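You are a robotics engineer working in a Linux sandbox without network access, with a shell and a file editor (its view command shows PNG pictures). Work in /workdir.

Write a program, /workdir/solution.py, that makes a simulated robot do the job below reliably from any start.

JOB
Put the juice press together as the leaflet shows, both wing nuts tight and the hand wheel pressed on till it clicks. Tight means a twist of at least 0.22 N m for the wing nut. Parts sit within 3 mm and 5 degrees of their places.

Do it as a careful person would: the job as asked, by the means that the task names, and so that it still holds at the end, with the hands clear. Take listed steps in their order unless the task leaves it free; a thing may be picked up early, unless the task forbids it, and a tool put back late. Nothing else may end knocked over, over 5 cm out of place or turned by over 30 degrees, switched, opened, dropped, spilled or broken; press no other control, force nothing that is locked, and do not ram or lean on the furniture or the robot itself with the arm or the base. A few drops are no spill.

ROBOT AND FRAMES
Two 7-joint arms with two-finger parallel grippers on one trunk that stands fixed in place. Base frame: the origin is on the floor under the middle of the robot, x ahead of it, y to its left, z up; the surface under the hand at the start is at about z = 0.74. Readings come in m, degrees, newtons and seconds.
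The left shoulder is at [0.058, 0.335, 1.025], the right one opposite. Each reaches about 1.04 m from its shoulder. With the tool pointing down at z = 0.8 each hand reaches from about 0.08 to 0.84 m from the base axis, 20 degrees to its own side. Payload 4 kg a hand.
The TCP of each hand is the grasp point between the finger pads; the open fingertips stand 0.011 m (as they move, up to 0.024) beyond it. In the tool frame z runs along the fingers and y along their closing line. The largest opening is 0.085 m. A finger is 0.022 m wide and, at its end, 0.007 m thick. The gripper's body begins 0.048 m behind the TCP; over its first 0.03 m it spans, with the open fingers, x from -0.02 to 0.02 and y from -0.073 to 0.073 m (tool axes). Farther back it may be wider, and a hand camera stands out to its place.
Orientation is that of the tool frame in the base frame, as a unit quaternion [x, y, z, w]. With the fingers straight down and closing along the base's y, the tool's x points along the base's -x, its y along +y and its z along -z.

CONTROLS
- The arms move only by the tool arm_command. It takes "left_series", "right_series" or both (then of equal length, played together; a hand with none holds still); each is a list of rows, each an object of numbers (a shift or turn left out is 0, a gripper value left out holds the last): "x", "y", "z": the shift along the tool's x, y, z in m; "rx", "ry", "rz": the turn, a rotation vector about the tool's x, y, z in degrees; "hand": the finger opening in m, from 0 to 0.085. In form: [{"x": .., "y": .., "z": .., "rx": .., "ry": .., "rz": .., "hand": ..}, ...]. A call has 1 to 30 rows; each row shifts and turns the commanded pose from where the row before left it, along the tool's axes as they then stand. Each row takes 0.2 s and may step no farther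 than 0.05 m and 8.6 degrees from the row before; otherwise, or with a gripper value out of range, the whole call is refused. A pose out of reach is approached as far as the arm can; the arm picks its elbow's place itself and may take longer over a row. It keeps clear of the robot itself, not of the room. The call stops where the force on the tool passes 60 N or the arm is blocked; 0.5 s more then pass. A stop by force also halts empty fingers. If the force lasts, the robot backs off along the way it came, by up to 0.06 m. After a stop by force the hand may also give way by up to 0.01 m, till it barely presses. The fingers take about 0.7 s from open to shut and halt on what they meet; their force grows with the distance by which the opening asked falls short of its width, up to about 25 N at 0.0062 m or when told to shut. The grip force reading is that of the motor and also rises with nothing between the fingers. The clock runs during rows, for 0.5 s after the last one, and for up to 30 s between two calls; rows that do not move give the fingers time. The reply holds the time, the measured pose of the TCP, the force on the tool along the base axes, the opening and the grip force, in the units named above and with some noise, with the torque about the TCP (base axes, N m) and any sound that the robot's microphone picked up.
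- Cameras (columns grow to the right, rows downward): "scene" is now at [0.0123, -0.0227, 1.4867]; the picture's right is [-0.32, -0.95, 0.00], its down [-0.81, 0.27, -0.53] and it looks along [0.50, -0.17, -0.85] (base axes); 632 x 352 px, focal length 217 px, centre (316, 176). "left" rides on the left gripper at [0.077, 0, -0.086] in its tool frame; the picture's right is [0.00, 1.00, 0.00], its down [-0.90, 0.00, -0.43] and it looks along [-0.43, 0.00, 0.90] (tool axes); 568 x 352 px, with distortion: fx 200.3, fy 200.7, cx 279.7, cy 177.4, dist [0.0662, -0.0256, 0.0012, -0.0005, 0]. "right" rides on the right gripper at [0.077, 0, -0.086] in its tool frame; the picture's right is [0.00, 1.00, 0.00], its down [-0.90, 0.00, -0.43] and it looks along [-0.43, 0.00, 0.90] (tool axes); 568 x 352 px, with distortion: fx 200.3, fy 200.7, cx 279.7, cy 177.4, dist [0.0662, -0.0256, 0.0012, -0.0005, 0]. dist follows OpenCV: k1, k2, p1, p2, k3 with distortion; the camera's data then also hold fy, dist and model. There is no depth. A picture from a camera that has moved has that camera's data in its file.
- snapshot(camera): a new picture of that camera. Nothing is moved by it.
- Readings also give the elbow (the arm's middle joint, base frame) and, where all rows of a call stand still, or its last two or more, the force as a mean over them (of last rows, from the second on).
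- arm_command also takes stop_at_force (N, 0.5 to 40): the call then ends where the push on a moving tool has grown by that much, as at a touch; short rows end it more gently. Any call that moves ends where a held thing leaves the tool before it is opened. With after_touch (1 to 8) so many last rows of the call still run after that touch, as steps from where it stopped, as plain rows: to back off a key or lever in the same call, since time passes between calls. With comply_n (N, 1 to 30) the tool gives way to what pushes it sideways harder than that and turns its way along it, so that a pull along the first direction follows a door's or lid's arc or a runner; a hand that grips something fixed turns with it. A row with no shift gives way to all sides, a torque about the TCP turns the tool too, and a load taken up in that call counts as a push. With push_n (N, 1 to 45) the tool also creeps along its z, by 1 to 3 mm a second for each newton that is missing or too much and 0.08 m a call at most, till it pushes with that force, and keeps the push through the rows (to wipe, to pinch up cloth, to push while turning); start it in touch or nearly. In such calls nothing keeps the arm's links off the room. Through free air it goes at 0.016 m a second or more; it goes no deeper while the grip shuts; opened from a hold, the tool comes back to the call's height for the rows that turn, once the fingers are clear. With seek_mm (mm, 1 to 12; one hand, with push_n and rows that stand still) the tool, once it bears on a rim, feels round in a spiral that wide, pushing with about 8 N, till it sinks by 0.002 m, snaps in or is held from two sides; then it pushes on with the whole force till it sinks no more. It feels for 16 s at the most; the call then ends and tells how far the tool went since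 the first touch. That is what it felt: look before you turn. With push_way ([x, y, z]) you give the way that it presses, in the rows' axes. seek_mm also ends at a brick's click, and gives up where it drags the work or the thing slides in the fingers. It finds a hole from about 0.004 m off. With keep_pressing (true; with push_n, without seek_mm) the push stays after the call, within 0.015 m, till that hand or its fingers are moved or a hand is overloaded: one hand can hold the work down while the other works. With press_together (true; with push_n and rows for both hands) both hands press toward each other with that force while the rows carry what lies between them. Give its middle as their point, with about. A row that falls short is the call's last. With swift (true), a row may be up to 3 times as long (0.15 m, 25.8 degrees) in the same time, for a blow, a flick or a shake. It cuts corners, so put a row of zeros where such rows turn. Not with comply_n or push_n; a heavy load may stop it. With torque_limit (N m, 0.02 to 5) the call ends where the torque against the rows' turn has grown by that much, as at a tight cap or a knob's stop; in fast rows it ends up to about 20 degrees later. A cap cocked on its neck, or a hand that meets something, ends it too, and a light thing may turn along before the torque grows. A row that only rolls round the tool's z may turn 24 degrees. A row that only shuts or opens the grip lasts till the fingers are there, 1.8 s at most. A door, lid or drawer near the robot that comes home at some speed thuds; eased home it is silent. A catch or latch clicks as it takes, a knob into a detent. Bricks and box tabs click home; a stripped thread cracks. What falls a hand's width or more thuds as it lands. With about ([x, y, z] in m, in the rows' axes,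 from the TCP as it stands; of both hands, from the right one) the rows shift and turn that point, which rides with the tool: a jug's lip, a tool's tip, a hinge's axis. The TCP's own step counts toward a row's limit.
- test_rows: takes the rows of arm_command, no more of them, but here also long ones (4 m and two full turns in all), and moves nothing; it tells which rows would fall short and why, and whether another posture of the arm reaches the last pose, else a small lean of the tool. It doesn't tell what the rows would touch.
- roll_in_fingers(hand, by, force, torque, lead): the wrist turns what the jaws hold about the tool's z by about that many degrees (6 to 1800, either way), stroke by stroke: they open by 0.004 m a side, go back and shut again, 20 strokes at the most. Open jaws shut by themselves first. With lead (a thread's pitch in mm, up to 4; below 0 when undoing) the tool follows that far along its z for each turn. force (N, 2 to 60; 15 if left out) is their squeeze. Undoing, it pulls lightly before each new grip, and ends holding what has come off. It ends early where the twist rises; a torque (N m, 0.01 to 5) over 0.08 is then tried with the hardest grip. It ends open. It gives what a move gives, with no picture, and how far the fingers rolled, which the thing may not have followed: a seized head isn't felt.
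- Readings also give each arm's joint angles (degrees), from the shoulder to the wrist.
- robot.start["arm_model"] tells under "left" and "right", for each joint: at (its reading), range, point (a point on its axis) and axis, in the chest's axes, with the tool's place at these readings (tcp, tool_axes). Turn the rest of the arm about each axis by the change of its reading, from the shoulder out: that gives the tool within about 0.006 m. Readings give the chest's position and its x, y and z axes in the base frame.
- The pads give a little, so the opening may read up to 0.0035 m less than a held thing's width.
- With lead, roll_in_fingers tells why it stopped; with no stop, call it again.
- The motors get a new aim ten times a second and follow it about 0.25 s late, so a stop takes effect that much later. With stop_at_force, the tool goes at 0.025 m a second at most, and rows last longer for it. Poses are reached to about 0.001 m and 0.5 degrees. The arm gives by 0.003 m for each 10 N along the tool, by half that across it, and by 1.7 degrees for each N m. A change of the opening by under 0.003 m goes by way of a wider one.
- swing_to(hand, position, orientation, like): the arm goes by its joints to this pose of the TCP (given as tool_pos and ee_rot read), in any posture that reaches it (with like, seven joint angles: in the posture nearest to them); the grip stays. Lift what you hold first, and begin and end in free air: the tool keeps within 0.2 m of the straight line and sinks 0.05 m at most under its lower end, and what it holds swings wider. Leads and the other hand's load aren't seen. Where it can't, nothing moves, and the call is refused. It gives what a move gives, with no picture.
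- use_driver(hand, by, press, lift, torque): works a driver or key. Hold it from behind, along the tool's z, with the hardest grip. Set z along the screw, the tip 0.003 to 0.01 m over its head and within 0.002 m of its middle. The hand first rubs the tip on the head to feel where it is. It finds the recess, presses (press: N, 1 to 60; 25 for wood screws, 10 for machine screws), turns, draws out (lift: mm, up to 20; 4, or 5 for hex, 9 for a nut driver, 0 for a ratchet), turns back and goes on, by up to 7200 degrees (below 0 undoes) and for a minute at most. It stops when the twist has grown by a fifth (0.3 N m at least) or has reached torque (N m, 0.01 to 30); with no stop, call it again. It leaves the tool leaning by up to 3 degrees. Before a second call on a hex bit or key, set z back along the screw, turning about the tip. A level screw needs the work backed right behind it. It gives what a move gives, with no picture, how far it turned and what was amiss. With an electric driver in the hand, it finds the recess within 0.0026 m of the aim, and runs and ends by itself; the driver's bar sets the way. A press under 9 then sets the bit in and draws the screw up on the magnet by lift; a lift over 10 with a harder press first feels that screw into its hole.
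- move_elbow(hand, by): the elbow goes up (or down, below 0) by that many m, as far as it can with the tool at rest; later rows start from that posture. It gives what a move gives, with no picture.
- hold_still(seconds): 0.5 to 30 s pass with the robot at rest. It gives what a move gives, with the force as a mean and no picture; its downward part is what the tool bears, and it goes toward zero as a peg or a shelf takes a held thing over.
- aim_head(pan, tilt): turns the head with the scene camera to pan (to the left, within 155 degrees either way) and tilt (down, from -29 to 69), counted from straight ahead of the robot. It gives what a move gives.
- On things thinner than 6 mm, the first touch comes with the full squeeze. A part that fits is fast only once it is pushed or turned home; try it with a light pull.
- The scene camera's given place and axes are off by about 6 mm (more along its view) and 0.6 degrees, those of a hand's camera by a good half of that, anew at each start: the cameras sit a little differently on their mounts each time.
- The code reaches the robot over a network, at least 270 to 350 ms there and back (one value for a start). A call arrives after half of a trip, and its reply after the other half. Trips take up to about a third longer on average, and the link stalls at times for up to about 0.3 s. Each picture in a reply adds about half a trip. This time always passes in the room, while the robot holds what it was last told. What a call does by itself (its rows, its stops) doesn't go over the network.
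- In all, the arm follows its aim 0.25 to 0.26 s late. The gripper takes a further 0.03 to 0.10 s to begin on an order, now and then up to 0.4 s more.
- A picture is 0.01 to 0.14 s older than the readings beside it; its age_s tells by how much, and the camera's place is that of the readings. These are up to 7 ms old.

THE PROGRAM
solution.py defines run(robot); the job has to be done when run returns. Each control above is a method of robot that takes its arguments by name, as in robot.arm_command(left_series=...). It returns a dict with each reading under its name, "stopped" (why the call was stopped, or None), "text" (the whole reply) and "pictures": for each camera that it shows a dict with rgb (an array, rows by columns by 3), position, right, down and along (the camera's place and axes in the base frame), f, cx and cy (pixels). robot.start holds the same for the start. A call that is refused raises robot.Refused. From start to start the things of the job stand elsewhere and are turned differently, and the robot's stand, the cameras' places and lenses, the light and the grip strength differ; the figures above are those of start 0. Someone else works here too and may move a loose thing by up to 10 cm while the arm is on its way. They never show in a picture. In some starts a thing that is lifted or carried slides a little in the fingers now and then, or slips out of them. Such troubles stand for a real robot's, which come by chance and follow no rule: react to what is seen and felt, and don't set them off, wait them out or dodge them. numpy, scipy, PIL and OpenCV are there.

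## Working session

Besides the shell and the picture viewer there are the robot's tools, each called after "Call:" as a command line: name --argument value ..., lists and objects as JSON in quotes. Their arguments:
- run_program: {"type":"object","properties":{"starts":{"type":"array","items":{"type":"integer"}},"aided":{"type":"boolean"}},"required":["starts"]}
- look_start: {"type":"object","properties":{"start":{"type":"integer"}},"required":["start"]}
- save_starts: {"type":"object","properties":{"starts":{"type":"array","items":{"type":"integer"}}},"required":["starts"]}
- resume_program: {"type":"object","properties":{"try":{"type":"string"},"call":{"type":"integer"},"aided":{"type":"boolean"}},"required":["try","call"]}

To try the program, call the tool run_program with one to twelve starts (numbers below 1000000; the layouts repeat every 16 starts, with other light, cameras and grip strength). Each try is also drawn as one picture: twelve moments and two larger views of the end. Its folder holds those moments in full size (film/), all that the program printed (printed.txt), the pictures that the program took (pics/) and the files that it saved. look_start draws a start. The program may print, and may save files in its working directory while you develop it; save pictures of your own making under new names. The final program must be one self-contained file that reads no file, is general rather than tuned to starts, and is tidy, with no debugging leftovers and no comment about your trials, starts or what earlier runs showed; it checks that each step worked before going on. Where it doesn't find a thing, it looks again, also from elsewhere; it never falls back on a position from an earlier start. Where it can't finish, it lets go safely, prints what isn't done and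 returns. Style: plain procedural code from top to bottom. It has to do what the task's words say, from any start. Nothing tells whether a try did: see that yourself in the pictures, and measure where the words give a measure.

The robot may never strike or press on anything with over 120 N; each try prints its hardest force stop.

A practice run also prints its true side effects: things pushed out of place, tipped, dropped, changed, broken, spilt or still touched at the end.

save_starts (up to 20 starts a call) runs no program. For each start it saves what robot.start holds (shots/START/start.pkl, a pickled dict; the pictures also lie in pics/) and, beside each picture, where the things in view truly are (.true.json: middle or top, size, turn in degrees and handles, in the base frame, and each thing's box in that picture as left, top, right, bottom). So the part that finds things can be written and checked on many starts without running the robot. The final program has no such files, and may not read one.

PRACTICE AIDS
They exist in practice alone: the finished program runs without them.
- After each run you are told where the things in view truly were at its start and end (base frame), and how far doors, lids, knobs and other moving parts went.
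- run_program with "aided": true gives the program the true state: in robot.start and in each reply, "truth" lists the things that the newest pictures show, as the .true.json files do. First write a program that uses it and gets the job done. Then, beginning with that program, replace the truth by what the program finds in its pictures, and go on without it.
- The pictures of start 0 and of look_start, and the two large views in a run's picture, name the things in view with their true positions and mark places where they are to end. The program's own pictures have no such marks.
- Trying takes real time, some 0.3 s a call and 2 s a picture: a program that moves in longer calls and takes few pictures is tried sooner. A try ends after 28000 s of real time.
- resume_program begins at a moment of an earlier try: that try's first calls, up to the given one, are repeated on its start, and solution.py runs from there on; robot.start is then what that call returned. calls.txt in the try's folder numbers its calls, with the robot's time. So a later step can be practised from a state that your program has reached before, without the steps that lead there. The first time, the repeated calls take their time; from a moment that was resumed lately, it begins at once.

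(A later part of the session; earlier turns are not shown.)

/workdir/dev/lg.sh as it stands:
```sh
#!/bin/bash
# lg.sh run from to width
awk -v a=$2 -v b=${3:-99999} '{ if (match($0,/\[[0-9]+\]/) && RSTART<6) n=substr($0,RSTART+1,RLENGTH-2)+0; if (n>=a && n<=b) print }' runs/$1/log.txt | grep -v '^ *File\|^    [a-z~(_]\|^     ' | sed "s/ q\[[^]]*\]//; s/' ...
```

```bash
cd /workdir; dev/lg.sh 027_start30 275 320 190 | grep -v ' pic \|view>' | grep -v 'go>travel.*w8[45]' | cut -c1-220; echo; dev/lg.sh 027_start5 47 108 190 | grep -v ' pic \|view>' | grep -v 'go>travel.*w8[45]'| cut -c1-220
```

```text
 # find_fallen ('stave', 0.42, array([ 0.5454, 0.1984, 93.8972, 0.757 , 1.4015, -22.6761]), array([0.5479, 0.1793, 0.8031]))
 # find_fallen ('stave', 0.36, array([ 0.5546, 0.1982, 89.2458, 0.7572, -2.2052, -22.5052]), array([0.5525, 0.1791, 0.8033]))
 # found [ 0.5546 0.1982 89.2458 0.7572 -2.2052 -22.5052]
 # TRUE [0.526, 0.165, 0.799] [0.024, 0.01, 0.1] -80.0 err [26.5 14.1 4.3]
 # TRUE [0.535, 0.208, 0.803] [0.024, 0.01, 0.1] -87.0 err [ 17.5 -28.9 0.3]
 # TRUE [0.543, 0.163, 0.802] [0.024, 0.01, 0.1] -87.0 err [ 9.5 16.1 1.3]
 # plan stave left cost 1.33 span 0.01 from [ 0.5364 0.2021 93.2282 0.752 0. 0. ] to [ 0.5247 -0.1796 119.9868 0.768 0. 0. ] pick [ 0.5365 0.2002 0.8528 273.2282 -8. ] put [ 0.5238 -0.1779 0
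 [297] t846.8 go>travel l 536.3 200.0 883.7 y273.2 l-8.1 s0.1 F[-0.9,0.0,-0.6] w22.6 
 [298] t847.9 pick_up>reach_dow l 536.1 200.1 884.1 y273.2 l-8.1 s0.2 F[-0.4,-0.7,-1.0] w22.6 {sf: 5} 
 [299] t850.0 g>lower l 534.9 199.9 851.8 y273.2 l-8.1 s0.1 F[-0.1,0.5,-0.6] w22.6 {sf: 4} 
 # lower gap -1.0 off [-1.1 -0.1]
 [300] t851.4 pick_up>set_finge l 535.6 199.5 853.0 y273.1 l-8.1 s0.1 F[-0.9,0.5,0.6] w11.3 
 [301] t852.5 move_part>pick_up l 535.4 200.2 872.4 y273.2 l-8.1 s0.2 F[0.4,0.1,-0.1] w10.0 
 [302] t858.9 go>travel l 521.6 -178.1 981.4 y119.6 l-8.4 s-0.1 F[-0.6,-0.6,-0.4] w10.0 
 [303] t863.5 lower>centre l 523.2 -178.3 888.8 y119.6 l-8.4 s-0.1 F[0.1,-0.2,-0.4] w10.0 {sf: 5} 
 [304] t864.6 lower>centre l 522.8 -176.6 889.8 y119.6 l-8.4 s-0.1 F[0.1,0.8,-0.7] w10.0 {sf: 5} 
 [305] t865.7 lower>centre l 522.0 -176.7 888.6 y119.6 l-8.4 s-0.1 F[-0.3,0.0,-1.1] w10.0 {sf: 5} 
 [306] t866.7 lower>centre l 522.2 -177.2 888.5 y119.6 l-8.3 s-0.1 F[0.3,-0.4,-1.6] w10.0 {sf: 5} 
 [307] t868.6 g>lower l 523.6 -178.1 880.9 y119.6 l-8.4 s0.0 F[-0.3,0.2,0.6] w10.0 {sf: 10} row 1: TOUCH 
 # lower gap 11.9 off [ 0.8 -0.9]
 [308] t886.5 g>feel_in l 523.9 -181.0 868.6 y119.5 l-7.6 s-0.0 F[-0.8,5.5,7.7] w10.1 {'push_n': 8, 'seek_mm': 3} 
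 # feel_in gap -0.4 off [ 0.5 -2.5]
 [309] t887.6 <genexpr>>seat l 524.1 -180.8 868.7 y120.4 l-7.6 s0.4 F[-0.5,3.4,7.0] w10.1 {sf: 6} 
 [310] t890.1 let_go>set_finge l 524.5 -180.2 868.8 y120.4 l-7.8 s0.4 F[-0.7,0.4,-0.5] w22.1 
 [311] t891.3 move_part>let_go l 522.3 -181.7 901.5 y120.4 l-7.5 s0.6 F[-0.5,0.5,-0.2] w22.1 
== [311] t891 stave [-0.054 0.031]
 # plan stave left cost 50.50 span 0.01 from [ 0.5546 0.1982 89.2458 0.7572 -2.2052 -22.5052] to None pick [ 0.5541 0.1965 0.7942 88.818 -15. ] put -15.0
 [312] t895.2 go>travel l 553.0 195.1 882.1 y88.8 l-15.2 s0.1 F[-0.2,0.1,0.2] w21.3 
 [313] t896.3 pick_up>reach_dow l 552.6 195.2 882.9 y88.8 l-15.2 s0.1 F[0.4,0.3,0.2] w21.3 {sf: 5} 
 [314] t897.5 lower>centre l 553.6 196.4 887.0 y88.8 l-15.2 s0.1 F[0.5,0.4,-0.7] w21.3 {sf: 5} 
 [315] t902.1 g>lower l 552.2 196.2 794.5 y88.8 l-15.2 s0.3 F[0.4,0.3,-0.6] w21.3 {sf: 4} 
 # lower gap 0.3 off [-1.3 -0.1]
 [316] t903.5 pick_up>set_finge l 552.6 196.0 795.8 y88.8 l-15.2 s0.1 F[-0.5,-0.1,1.5] w0.0 
 [317] t904.8 let_go>set_finge l 552.3 196.4 794.8 y88.8 l-15.0 s0.1 F[0.2,0.2,-0.7] w20.8 
 [318] t906.4 pick_up>let_go l 554.7 196.8 893.4 y88.9 l-15.2 s-0.1 F[0.5,0.1,-0.6] w20.8 
look_for stave [318] t906 [0.5525 0.1791 0.8033]

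 [47] t101.7 travel>set_finge r 634.3 -87.0 970.2 y252.8 l-0.1 s0.1 F[-0.8,0.1,-0.4] w0.3 
 # dropped at row 1 of 14 [ 0.6418 -0.0314 0.9365 263.6764 0.0764]
look_for stave [47] t102 [ 0.6338 -0.0871 0.76 ]
 # find_fallen ('stave', 0.3, array([ 0.6406, -0.0315, 72.3031, 0.74 , 0. , 0. ]), array([ 0.6406, -0.0315, 0.79 ]))
 # find_fallen ('stave', 0.29, array([ 0.6428, -0.0315, 84.7584, 0.74 , 0. , 0. ]), array([ 0.6428, -0.0315, 0.79 ]))
 [83] t201.7 go>swing l 300.0 499.5 1119.9 y210.1 l0.0 s0.1 F[-0.3,-0.2,-0.6] w85.0 
 # find_fallen ('stave', 0.27, array([ 0.641 , -0.0313, 75.307 , 0.74 , 0. , 0. ]), array([ 0.641 , -0.0313, 0.79 ]))
 # MISSING [ 0.6417 -0.0324 83.5568 0.752 0. 0. ]
 # TRUE [0.637, -0.046, 0.809] [0.024, 0.01, 0.1] -96.0 err [ 4.7 13.6 -7. ]
 # TRUE [0.637, -0.078, 0.803] [0.024, 0.01, 0.1] -96.0 err [ 4.7 45.6 -1. ]
 # plan stave right cost 0.28 span 0.01 from [ 0.6372 -0.0722 83.5568 0.752 0. 0. ] to [ 0.6021 -0.3137 30.028 0.768 0. 0. ] pick [ 0.6372 -0.0722 0.8515 263.5568 0. ] put [ 0.6021 -0.3137 0
 [93] t238.7 go>travel r 638.3 -72.2 882.6 y263.4 l-0.2 s-0.1 F[0.2,-0.1,-0.2] w21.8 
 [94] t239.7 pick_up>reach_dow r 637.6 -71.9 882.3 y263.5 l-0.2 s-0.1 F[-0.2,0.2,0.4] w21.8 {sf: 5} 
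 [95] t241.9 g>lower r 638.3 -73.0 851.0 y263.5 l-0.1 s0.2 F[-0.5,0.1,0.0] w21.8 {sf: 4} 
 # lower gap -0.5 off [ 0.6 -0.9]
 [96] t243.3 pick_up>set_finge r 637.8 -72.7 851.1 y263.5 l-0.1 s0.1 F[-0.7,-0.1,0.7] w10.0 
 [97] t244.5 move_part>pick_up r 638.2 -72.2 871.5 y263.5 l-0.0 s0.3 F[0.2,0.4,0.2] w10.0 
 [98] t248.0 go>travel r 602.6 -313.4 980.5 y210.0 l0.2 s0.2 F[0.1,0.0,-0.6] w10.0 
 [99] t253.3 lower>centre r 601.2 -313.3 888.2 y210.0 l0.2 s0.2 F[0.1,0.0,0.4] w10.0 {sf: 5} 
 [100] t254.3 lower>centre r 602.8 -314.0 887.1 y210.0 l0.2 s0.2 F[-0.5,0.4,-0.3] w10.0 {sf: 5} 
 [101] t255.3 lower>centre r 602.7 -313.9 887.3 y210.0 l0.2 s0.2 F[0.4,-0.4,0.6] w10.0 {sf: 5} 
 [102] t256.9 g>lower r 602.1 -313.2 879.3 y210.0 l0.2 s0.2 F[0.4,0.1,-0.3] w10.0 {sf: 10} row 1: TOUCH 
 # lower gap 12.2 off [-0.2 0.3]
 [103] t274.3 g>feel_in r 601.8 -313.5 870.8 y208.4 l-0.2 s0.4 F[-0.6,-0.6,3.2] w10.0 {'push_n': 8, 'seek_mm': 3} 
 # feel_in gap 3.7 off [ 0.3 -0. ]
 [104] t275.3 <genexpr>>seat r 601.6 -313.6 870.4 y209.3 l-0.4 s0.4 F[0.5,-0.2,2.4] w10.0 {sf: 6} 
 [105] t276.5 let_go>set_finge r 600.5 -313.2 868.4 y209.8 l-0.1 s0.1 F[-0.7,0.0,0.5] w22.1 
 [106] t277.7 move_part>let_go r 601.1 -313.5 903.9 y209.7 l-0.2 s0.1 F[0.3,-0.7,0.1] w22.1 
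== [106] t278 stave [-0.031 -0.054]
 # plan stave right cost 0.68 span 0.01 from [ 0.6462 0.0073 83.5568 0.752 0. 0. ] to [ 0.5401 -0.3138 -29.972 0.768 0. 0. ] pick [ 0.6462 0.0073 0.8515 263.5568 0. ] put [ 0.5401 -0.3138 0.
 [107] t281.6 go>travel r 643.7 8.9 881.4 y263.7 l0.2 s0.1 F[0.0,0.0,-0.2] w22.1 
 [108] t282.6 pick_up>reach_dow r 644.5 7.5 881.4 y263.7 l0.2 s0.1 F[-0.3,-0.5,-0.3] w22.1 {sf: 5} 
```

```bash
cd /workdir && wc -l src/*.py && cat src/10_head.py src/15_shapes.py src/20_pictures.py
```

```text
  178 src/10_head.py
  138 src/15_shapes.py
  110 src/20_pictures.py
  338 src/30_find.py
  330 src/40_plan.py
  169 src/50_look.py
  327 src/60_work.py
 1590 total
"""Put the juice press together: drain plate, strainer, staves, hoop, head, wing nuts, hand wheel.

Lengths are in m and angles in degrees. A hand pose is (x, y, z, yaw, lean): the closing line of the
fingers stays level, and the tool leans about it.
"""
from itertools import chain, product
from types import SimpleNamespace as Record

import cv2
import numpy as np
from scipy.ndimage import gaussian_filter, map_coordinates, maximum_filter
from scipy.optimize import least_squares
from scipy.spatial.transform import Rotation

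HANDS = ('right', 'left')
SHOULDER = {'left': np.array([0.058, 0.335, 1.025]), 'right': np.array([0.058, -0.335, 1.025])}
PARK = {'left': np.array([0.30, 0.50, 1.12, 210, 0]), 'right': np.array([0.30, -0.55, 1.12, 150, 0])}
UPPER_ARM, FOREARM, WRIST = 0.4208, 0.3143, 0.309
CAMERA_PLACE = np.array([0.077, 0, -0.086])
ROW = ('x', 'y', 'z', 'rx', 'ry', 'rz')
OPEN = 0.085
TABLE = 0.74
UP = np.array([0.0, 0.0, 1.0])

now = Record()


class Trouble(Exception):
    """A step cannot be finished."""


class Lost(Exception):
    """The part has left the fingers, has turned in them or cannot be carried on."""


# ---------------------------------------------------------------- geometry

def wrap(angle, period=360):
    return (angle + period / 2) % period - period / 2


def direction(angle):
    return np.stack([np.cos(np.radians(angle)), np.sin(np.radians(angle))], -1)


def bearing(vector):
    return np.degrees(np.arctan2(vector[..., 1], vector[..., 0]))


def placed(points, place):
    """Points of a thing's own frame, for the thing standing at (x, y, yaw)."""
    points = np.array(points, float)
    c, s = direction(place[2])
    points[..., :2] = points[..., :2] @ [[c, s], [-s, c]] + place[:2]
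    return points


def axes(pose):
    """The tool's axes, as columns."""
    pose = np.asarray(pose, float)
    (c, s), (cl, sl) = np.moveaxis(direction(pose[..., 3]), -1, 0), np.moveaxis(direction(pose[..., 4]), -1, 0)
    return np.stack([np.stack(row, -1) for row in ((-c * cl, -s, c * sl), (-s * cl, c, s * sl), (-sl, 0 * c, -cl))], -2)


def shoulder_to_wrist(hand, pose):
    return pose[..., :3] - WRIST * axes(pose)[..., 2] - SHOULDER[hand]


def unwound(hand, pose):
    """The same pose, with the yaw counted so that it lies within the wrist's range of roll."""
    pose = np.array(pose, float)
    natural = bearing(shoulder_to_wrist(hand, pose)) + 180
    pose[..., 3] = natural + wrap(pose[..., 3] - natural)
    return pose


def posture(hand, poses):
    """Joint angles with the elbow up, and how much the arm has to spare there: in reach, and to the other arm at rest."""
    poses = np.atleast_2d(poses)
    wrist = shoulder_to_wrist(hand, poses)
    span = np.linalg.norm(wrist, axis=1)
    j4 = np.arccos(np.clip((span ** 2 - UPPER_ARM ** 2 - FOREARM ** 2) / (2 * UPPER_ARM * FOREARM), -1, 1))
    j2 = np.arccos(wrist[:, 2] / span) - np.arctan2(FOREARM * np.sin(j4), UPPER_ARM + FOREARM * np.cos(j4))
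    j1, j2, j4 = bearing(wrist), np.degrees(j2), np.degrees(j4)
    forearm = Rotation.from_euler('ZY', np.c_[j1, j2 + j4], degrees=True)
    j5, j6, j7 = (forearm.inv() * Rotation.from_matrix(axes(poses))).as_euler('ZYZ', degrees=True).T
    j7 = wrap(j7 + 180)
    side = 1 if hand == 'right' else -1
    joints = np.c_[side * j1, j2, 0 * j1, j4, -side * j5, j6, -side * j7]
    angles_spare = np.min([142 - j4, 115 - j6, j6 - 8, 160 - abs(j7), 162 - abs(poses[:, 3] - j1 - 180)], axis=0)
    other = HANDS[hand == 'right']
    apart = [np.linalg.norm((wrist + SHOULDER[hand] - point[:3])[:, :2], axis=1) - 0.23 for point in (SHOULDER[other], PARK[other])]
    return joints, np.min([UPPER_ARM + FOREARM - 0.008 - span, 0.003 * angles_spare, *apart], axis=0)


def spare_reach(hand, poses):
    return posture(hand, poses)[1]


# ---------------------------------------------------------------- moving the arms

def measured(hand):
    position = np.add(now.reply[hand + '_tool_pos'], [*now.mount[hand][6:], 0])
    return position, Rotation.from_quat(now.reply[hand + '_ee_rot']).as_matrix()


def pose_of(hand):
    position, frame = measured(hand)
    return unwound(hand, np.r_[position, bearing(frame[:, 1]) - 90, np.degrees(np.arctan2(-frame[2, 0], -frame[2, 2]))])


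def width(hand):
    return now.reply[hand + '_gripper_width']


def play(hand, rows, **options):
    """Send rows to one arm; tells why it stopped early, if it did. Rows count from the commanded pose, which no
    reading gives: it is reckoned from the rows and drawn towards the measured pose."""
    rows = [{key: float(value) for key, value in row.items()} for row in rows]
    now.reply = now.robot.arm_command(**{hand + '_series': rows}, **options)
    position, frame = now.aim[hand]
    for row in rows:
        step = [row.get(key, 0) for key in ROW]
        position, frame = position + frame @ step[:3], frame @ Rotation.from_rotvec(step[3:], degrees=True).as_matrix()
    reached, reached_frame = measured(hand)
    lag, twist = reached - position, Rotation.from_matrix(frame.T @ reached_frame).as_rotvec()
    if now.reply['stopped'] or 'push_n' in options or np.linalg.norm(lag) > 0.01:
        now.aim[hand], now.doubt[hand] = (reached, reached_frame), 0.8
    elif any(key in ROW for row in rows for key in row):
        doubt = now.doubt[hand]
        now.aim[hand] = position + doubt * lag, frame @ Rotation.from_rotvec(doubt * twist).as_matrix()
        now.doubt[hand] = max(doubt / (1 + doubt), 0.2)
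    return now.reply['stopped']


def set_fingers(hand, opening):
    play(hand, [{'hand': opening}])


def shift(hand, step, **options):
    """Move straight by a step given in base axes."""
    count = int(np.linalg.norm(step) / 0.045) + 1
    return play(hand, [dict(zip(ROW, now.aim[hand][1].T @ step / count))] * count, **options)


def follow(hand, path, opening=None, **options):
    """Move through the poses of a path, a row each; tells whether the hand got to its end.
    The fingers open wider only once they are up."""
    path = np.array(path)
    position, frame = now.aim[hand]
    rows = []
    for pose, next_frame in zip(path, axes(path)):
        step = np.r_[frame.T @ (pose[:3] - position), Rotation.from_matrix(frame.T @ next_frame).as_rotvec(degrees=True)]
        parts = int(max(np.linalg.norm(step[:3]) / 0.0495, np.linalg.norm(step[3:]) / 8.5)) + 1
        rows += [dict(zip(ROW, step / parts)) for _ in range(parts)]
        position, frame = pose[:3], next_frame
    if opening is not None:
        summit = np.argmax(path[:, 2] > path[:, 2].max() - 0.005)
        rows[summit if opening > width(hand) else 0]['hand'] = opening
    for first in range(0, len(rows), 30):
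        if play(hand, rows[first:first + 30], **options):
            return False
    return np.linalg.norm(measured(hand)[0] - position) < 0.02


def line(start, goal, step=0.035):
    """Poses from after the start to the goal, near enough to each other to be rows."""
    change = goal - start
    count = int(max(np.linalg.norm(change[:3]) / step, np.linalg.norm(change[3:]) / 7.5)) + 1
    return start + change * np.arange(1, count + 1)[:, None] / count


def swing(hand, pose):
    """Go by the joints into the elbow-up posture at this pose."""
    now.reply = now.robot.swing_to(hand=hand, position=pose[:3].tolist(), like=posture(hand, pose)[0][0].tolist(),
                                   orientation=Rotation.from_matrix(axes(pose)).as_quat().tolist())
    now.aim[hand], now.doubt[hand] = measured(hand), 0.5


# ---------------------------------------------------------------- the things
# A thing's place is (x, y, yaw, height of its underside, tip about its x, tip about its y). It is made of
# solids, each a rounded box: (x, y, half length, half width, radius, foot, top). A radius below 0 makes a hole.
# The "patch" solids show the thing's colour at its "level"; they and the "marks" have outlines that
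# can be fitted; "others" hide these; the "bulk" is what stands in the hand's way. Turned by its
# "period" a thing looks the same; 0 means round.

def disc(radius, foot, top, x=0.0, y=0.0):
    return x, y, 0, 0, radius, foot, top


def box(half_x, half_y, foot, top, x=0.0, y=0.0):
    return x, y, half_x, half_y, 0, foot, top


def shape_of(colour, level, patch, marks=(), others=(), bulk=None, period=0, tint=None):
    return Record(colour=colour, level=level, patch=patch, seen=[*patch, *marks], others=list(others), period=period,
                  bulk=bulk or [solid for solid in (*patch, *marks, *others) if solid[4] >= 0], tint=tint or colour)


POST, SOCKET, POCKET, RIM, BOARD_TOP = 0.112, 0.1067, 0.062, 0.092, 0.012
SLOTS = [(0.04 * column - 0.1, 0.07 * row - 0.035) for row in range(2) for column in range(6)]
BOARD = box(0.1243, 0.0546, 0, 0.0106)
SLOT_WALLS = [box(0.116, 0.009, 0.012, 0.026, 0, y) for y in (-0.035, 0.035)]
FEET = [box(0.0217, 0.1343, 0, 0.011), box(0.036, 0.0193, 0, 0.016, -0.086), disc(0.017, 0.012, 0.0378, -SOCKET)]
POSTS = [box(0.015, 0.005, 0.012, 0.024, -0.135)] + [
    solid for y in (-POST, POST) for solid in (disc(0.012, 0.012, 0.034, 0, y), disc(0.008, 0.034, 0.196, 0, y))]
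SHAPES = {
    'base': shape_of('red', 0.03, [disc(RIM, 0.0205, 0.0387), *FEET], others=[disc(0.072, 0.02, 0.042), *POSTS], period=360,
                     bulk=[disc(RIM, 0.0205, 0.028), *FEET, *POSTS,
                           *(disc(0.02, 0.0205, 0.041, *0.072 * direction(angle)) for angle in range(0, 360, 15))]),
    'rack': shape_of('yellow', 0.010, [BOARD], others=SLOT_WALLS, period=180),
    'leaflet': shape_of('white', 0.008, [box(0.012, 0.21, 0, 0.04, 0.012)], period=360, others=[
        box(0.075 - 0.0125 * k, 0.22, 0, 0.043 * (k + 1), 0.085 + 0.0125 * k) for k in range(6)]),
    'drain plate': shape_of('cream', 0.004, [disc(0.0503, 0, 0.0044)], others=[disc(0.011, 0.004, 0.030)]),
    'strainer': shape_of('dark', 0.027, [disc(0.0068, 0.0194, 0.0307)],
                         bulk=[disc(0.011, 0, 0.016), disc(0.015, 0.016, 0.018), disc(0.007, 0.018, 0.034)]),
    'fallen strainer': shape_of('dark', 0.02, [disc(0.0068, 0.019, 0.033)], [disc(0.0108, 0, 0.016), disc(0.0148, 0.016, 0.019)],
                                tint='any'),
    'stave': shape_of('oak', 0.095, [box(0.0118, 0.0048, 0.002, 0.098)], period=180, bulk=[box(0.012, 0.005, 0, 0.1)]),
    'hoop': shape_of('dark', 0.012, [disc(0.0735, -0.001, 0.0157), disc(-0.0516, -0.001, 0.0135)]),
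    'press head': shape_of('yellow', 0.010, [disc(0.049, 0, 0.0124)], period=180, tint='any', marks=[
        box(0.1275, 0.0127, 0.0685, 0.086), disc(-0.0047, 0.086, 0.086, POST), disc(-0.0047, 0.086, 0.086, -POST)],
        others=[disc(0.012, 0.012, 0.116)]),
    'wing nut': shape_of('brass', 0.010, [disc(0.0092, 0, 0.0103), disc(-0.0038, 0.0103, 0.0103)], period=180, marks=[
        box(0.0036, 0.002, 0.0074, 0.0186, x) for x in (-0.0156, 0.0156)], others=[box(0.013, 0.002, 0.004, 0.013)],
        bulk=[disc(0.0092, 0, 0.0103), box(0.021, 0.002, 0.008, 0.019)]),
    'hand wheel': shape_of('dark', 0.020, [disc(0.0243, 0.0136, 0.0243)], period=60, marks=[disc(0.015, 0, 0.014)] + [
        disc(0.0105, 0.0136, 0.0243, *0.0155 * direction(angle)) for angle in range(0, 360, 60)],
        bulk=[disc(0.015, 0, 0.014), disc(0.026, 0.014, 0.026)]),
}
LYING = {'stave': [(90, 0), (0, 90)], 'strainer': [(0, 76)], 'wing nut': [(90, 0), (128, 0), (0, 50)],
         'hand wheel': [(0, 52), (0, 90), (0, 180)], 'hoop': [(0, 20), (0, 45)], 'drain plate': [(0, 15)], 'press head': [(80, 0), (112, 0), (0, 41)]}
WOODEN = ('oak', 'yellow', 'brass')
TINTS = {'red': [(1, -2, 1)], 'yellow': [(0, 1, -1)], 'brass': [(0, 1, -1)], 'dark': [(-0.6, -0.4, 0)], 'cream': [(0.6, 0.4, 0)],
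         'oak': [(0, 1, -1), (0.6, 0, -0.6)], 'any': [(0.3, 0.4, 0.3), (-0.3, -0.4, -0.3), (0, 1, -1)]}


def rack_with(slots):
    """The rack's shape with staves in these slots."""
    return shape_of('yellow', 0.010, [BOARD], [box(0.0114, 0.0045, 0.012, 0.1086, x, y) for x, y in slots], SLOT_WALLS)


def outline(solid):
    """Corners of a solid, counterclockwise; those of a hole clockwise."""
    x, y, half_x, half_y, radius = solid[:5]
    if radius:
        return abs(radius) * direction(np.sign(radius) * np.arange(0, 360, 7.5)) + [x, y]
    return np.array([[1, 1], [-1, 1], [-1, -1], [1, -1]]) * [half_x, half_y] + [x, y]


def corners_of(solid):
    return np.vstack([np.insert(outline(solid), 2, z, 1) for z in solid[5:]])


def top_of(kind):
    return max(solid[6] for solid in SHAPES[kind].bulk)


def standing(point, yaw, z):
    return np.array([*point[:2], yaw, z, 0, 0], float)


def attitude(place):
    """A thing's own axes, as columns."""
    return cv2.Rodrigues(np.radians(place[2]) * UP)[0] @ cv2.Rodrigues(np.radians([*place[4:], 0]))[0]


def in_room(points, place):
    return points @ attitude(place).T + place[[0, 1, 3]]


def hull_of(kind, place):
    """Points all over a thing."""
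    return in_room(np.vstack([np.insert(resampled(outline(solid), 0.012), 2, z, 1) for solid in SHAPES[kind].bulk
                              for z in np.linspace(*solid[5:], int((solid[6] - solid[5]) / 0.03) + 2)]), place)


def middle_of(kind, place):
    return in_room(top_of(kind) / 2 * UP, place)


def tip_of(place):
    return abs(wrap(np.hypot(*place[4:])))


def tipped(kind, spot, yaw, tip):
    """The place of a thing that is tipped, turned and laid with its patch over a spot."""
    place = np.array([0, 0, yaw, 0, *tip], float)
    place[:2] = spot[:2] - in_room(np.mean(SHAPES[kind].patch[0][5:]) * UP, place)[:2]
    place[3] = spot[3] - in_room(np.vstack([corners_of(solid) for solid in SHAPES[kind].bulk]), place)[:, 2].min()
    return place


def pillars(things):
    """The solids of things as rows of (x, y, cos, sin, half length, half width, radius, top)."""
    rows = []
    for thing in things:
        if tip_of(thing.place):
            rows += [(x, y, 1, 0, 0, 0, 0.004, z + 0.003) for x, y, z in hull_of(thing.kind, thing.place)]
        else:
            rows += [(*placed(solid[:2], thing.place), *direction(thing.place[2]), *solid[2:5], solid[6] + thing.place[3])
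                     for solid in SHAPES[thing.kind].bulk]
    return np.array(rows).reshape(-1, 8)


def beside(points, rows):
    """Level distance from each point to each pillar."""
    x, y = points[..., 0, None] - rows[:, 0], points[..., 1, None] - rows[:, 1]
    along, across = abs(x * rows[:, 2] + y * rows[:, 3]) - rows[:, 4], abs(y * rows[:, 2] - x * rows[:, 3]) - rows[:, 5]
    return np.hypot(np.maximum(along, 0), np.maximum(across, 0)) + np.minimum(np.maximum(along, across), 0) - rows[:, 6]



def room_round(points, rows):
    """About how far each point is from the nearest pillar."""
    return np.maximum(beside(points, rows), points[..., 2, None] - rows[:, 7]).min(-1)

# ---------------------------------------------------------------- pictures

def lens(picture, x, y):
    k1, k2, p1, p2, k3 = picture.distortion
    r2 = np.minimum(x * x + y * y, 3.2)
    gain = 1 + r2 * (k1 + r2 * (k2 + r2 * k3))
    return (picture.fx * (x * gain + 2 * p1 * x * y + p2 * (r2 + 2 * x * x)) + picture.cx,
            picture.fy * (y * gain + 2 * p2 * x * y + p1 * (r2 + 2 * y * y)) + picture.cy)


def camera_of(picture, mount=None):
    """Place and axes of the camera, corrected for its shift and turn on the mount and for the arm's offset."""
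    mount = now.mount[picture.hand] if mount is None else mount
    return (picture.position + picture.frame @ mount[:3] + [*mount[6:], 0],
            picture.frame @ Rotation.from_rotvec(mount[3:6], degrees=True).as_matrix())


def project(picture, points, mount=None):
    """Pixels of points, and whether each lies in the picture, clear of the fingers."""
    position, frame = camera_of(picture, mount)
    x, y, depth = np.moveaxis((points - position) @ frame, -1, 0)
    x, y = x / np.maximum(depth, 0.01), y / np.maximum(depth, 0.01)
    u, v = lens(picture, x, y)
    rows, columns = picture.rgb.shape[:2]
    hidden = (y > 0.52) | (y > 0.13) & (abs(x) > 3.65 * picture.opening) & (y > 0.5 * abs(x) - 0.16)
    return np.stack([u, v], -1), (depth > 0.01) & (u > 3) & (v > 3) & (u < columns - 4) & (v < rows - 4) & ~hidden


def ground(centre, reach, cell, z):
    """A level grid of points."""
    x, y = (np.arange(-r, r + cell / 2, cell) + c for c, r in zip(centre, np.broadcast_to(reach, 2)))
    return np.stack(np.meshgrid(x, y, [z], indexing='ij'), -1)[:, :, 0]


def from_above(picture, grid):
    """The picture's colours at the points of a grid, and where it shows them."""
    pixels, shown = project(picture, grid)
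    return cv2.remap(picture.rgb, pixels.astype(np.float32), None, cv2.INTER_LINEAR), shown


def prepared(hand, data, opening):
    """A camera's picture with its colours scaled so that the grey table reads 1."""
    picture = Record(hand=hand, rgb=data['rgb'].astype(np.float32), position=np.array(data['position']),
                     frame=np.c_[data['right'], data['down'], data['along']], cx=data['cx'], cy=data['cy'],
                     fx=data['f'], fy=data.get('fy', data['f']), distortion=data.get('dist', np.zeros(5)),
                     opening=opening, tinted={})
    picture.heights, picture.alike = np.zeros((2, *picture.rgb.shape[:2]), np.float32)
    if hand not in now.grey:
        colours, shown = from_above(picture, ground((0.6, -0.15), (0.25, 0.45), 0.004, TABLE))
        now.grey[hand] = np.median(colours[shown], axis=0)
    colours, shown = from_above(picture, ground(picture.position, 0.9 * (picture.position[2] - TABLE), 0.004, TABLE))
    tint = colours / now.grey[hand]
    colours = colours[shown & (tint.max(-1) < 1.25 * tint.min(-1))]
    if len(colours) > 100:
        brightness = colours.mean(1)
        now.grey[hand] = np.median(colours[brightness > 0.6 * np.percentile(brightness, 90)], axis=0)
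    picture.rgb /= now.grey[hand]
    return picture


def at(image, pixels):
    """An image's values at pixels."""
    columns, rows = np.moveaxis(np.clip(pixels.round(), 0, np.subtract(image.shape[1::-1], 1)).astype(int), -1, 0)
    return image[rows, columns]


def visible(picture, points):
    """Like project, but points behind the things that are marked in the picture don't show."""
    pixels, shown = project(picture, points)
    return pixels, shown & (at(picture.heights, pixels) < points[..., 2] + 0.005)


def mark(pictures, known, kind):
    """Note at each pixel the height of the known thing that shows there, and whether its colour may be like that of
    this kind of thing. So may that of the leaflet, and of all beyond the table."""
    colour = SHAPES[kind].colour
    alike = ('white', *(WOODEN if colour in WOODEN else [colour]))
    border = np.insert(resampled(now.table, 0.03), 2, TABLE, 1)
    layers = [(TABLE, False, np.linspace(border, border.mean(0), 15).reshape(-1, 3))]
    for thing in known:
        for solid in SHAPES[thing.kind].bulk:
            levels = np.linspace(*solid[5:], int((solid[6] - solid[5]) / 0.012) + 2)
            loop = np.vstack([outline(solid), resampled(outline(solid), 0.02)])
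            for pair in zip(levels, levels[1:]):
                points = in_room(np.vstack([np.insert(loop, 2, z, 1) for z in pair]), thing.place)
                layers.append((points[:, 2].mean(), SHAPES[thing.kind].colour in alike, points))
    for picture in pictures:
        heights, like = (np.full(picture.rgb.shape[:2], value, np.float32) for value in (0, 1))
        for height, is_alike, points in sorted(layers, key=lambda layer: layer[0]):
            pixels = project(picture, points)[0]
            pixels = pixels[abs(pixels).max(1) < 1500].round().astype(np.int32)
            for image, value in ((heights, height), (like, is_alike)) if len(pixels) else ():
                cv2.fillConvexPoly(image, cv2.convexHull(pixels), float(value))
        picture.heights, picture.alike = heights, cv2.dilate(like, np.ones((5, 5)))


def look(hand):
    return prepared(hand, now.robot.snapshot(camera=hand)['pictures'][hand], width(hand))



def dazzled(hand, kind):
    """Whether this hand's camera is so bright that a pale thing is lost in it, while the other's is darker."""
    darkest = min(grey.mean() for grey in now.grey.values())
    return SHAPES[kind].colour in ('cream', 'white') and now.grey[hand].mean() > max(215, darkest + 15)


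def usable(pictures, kind):
    return [picture for picture in pictures if not dazzled(picture.hand, kind)] or pictures
```

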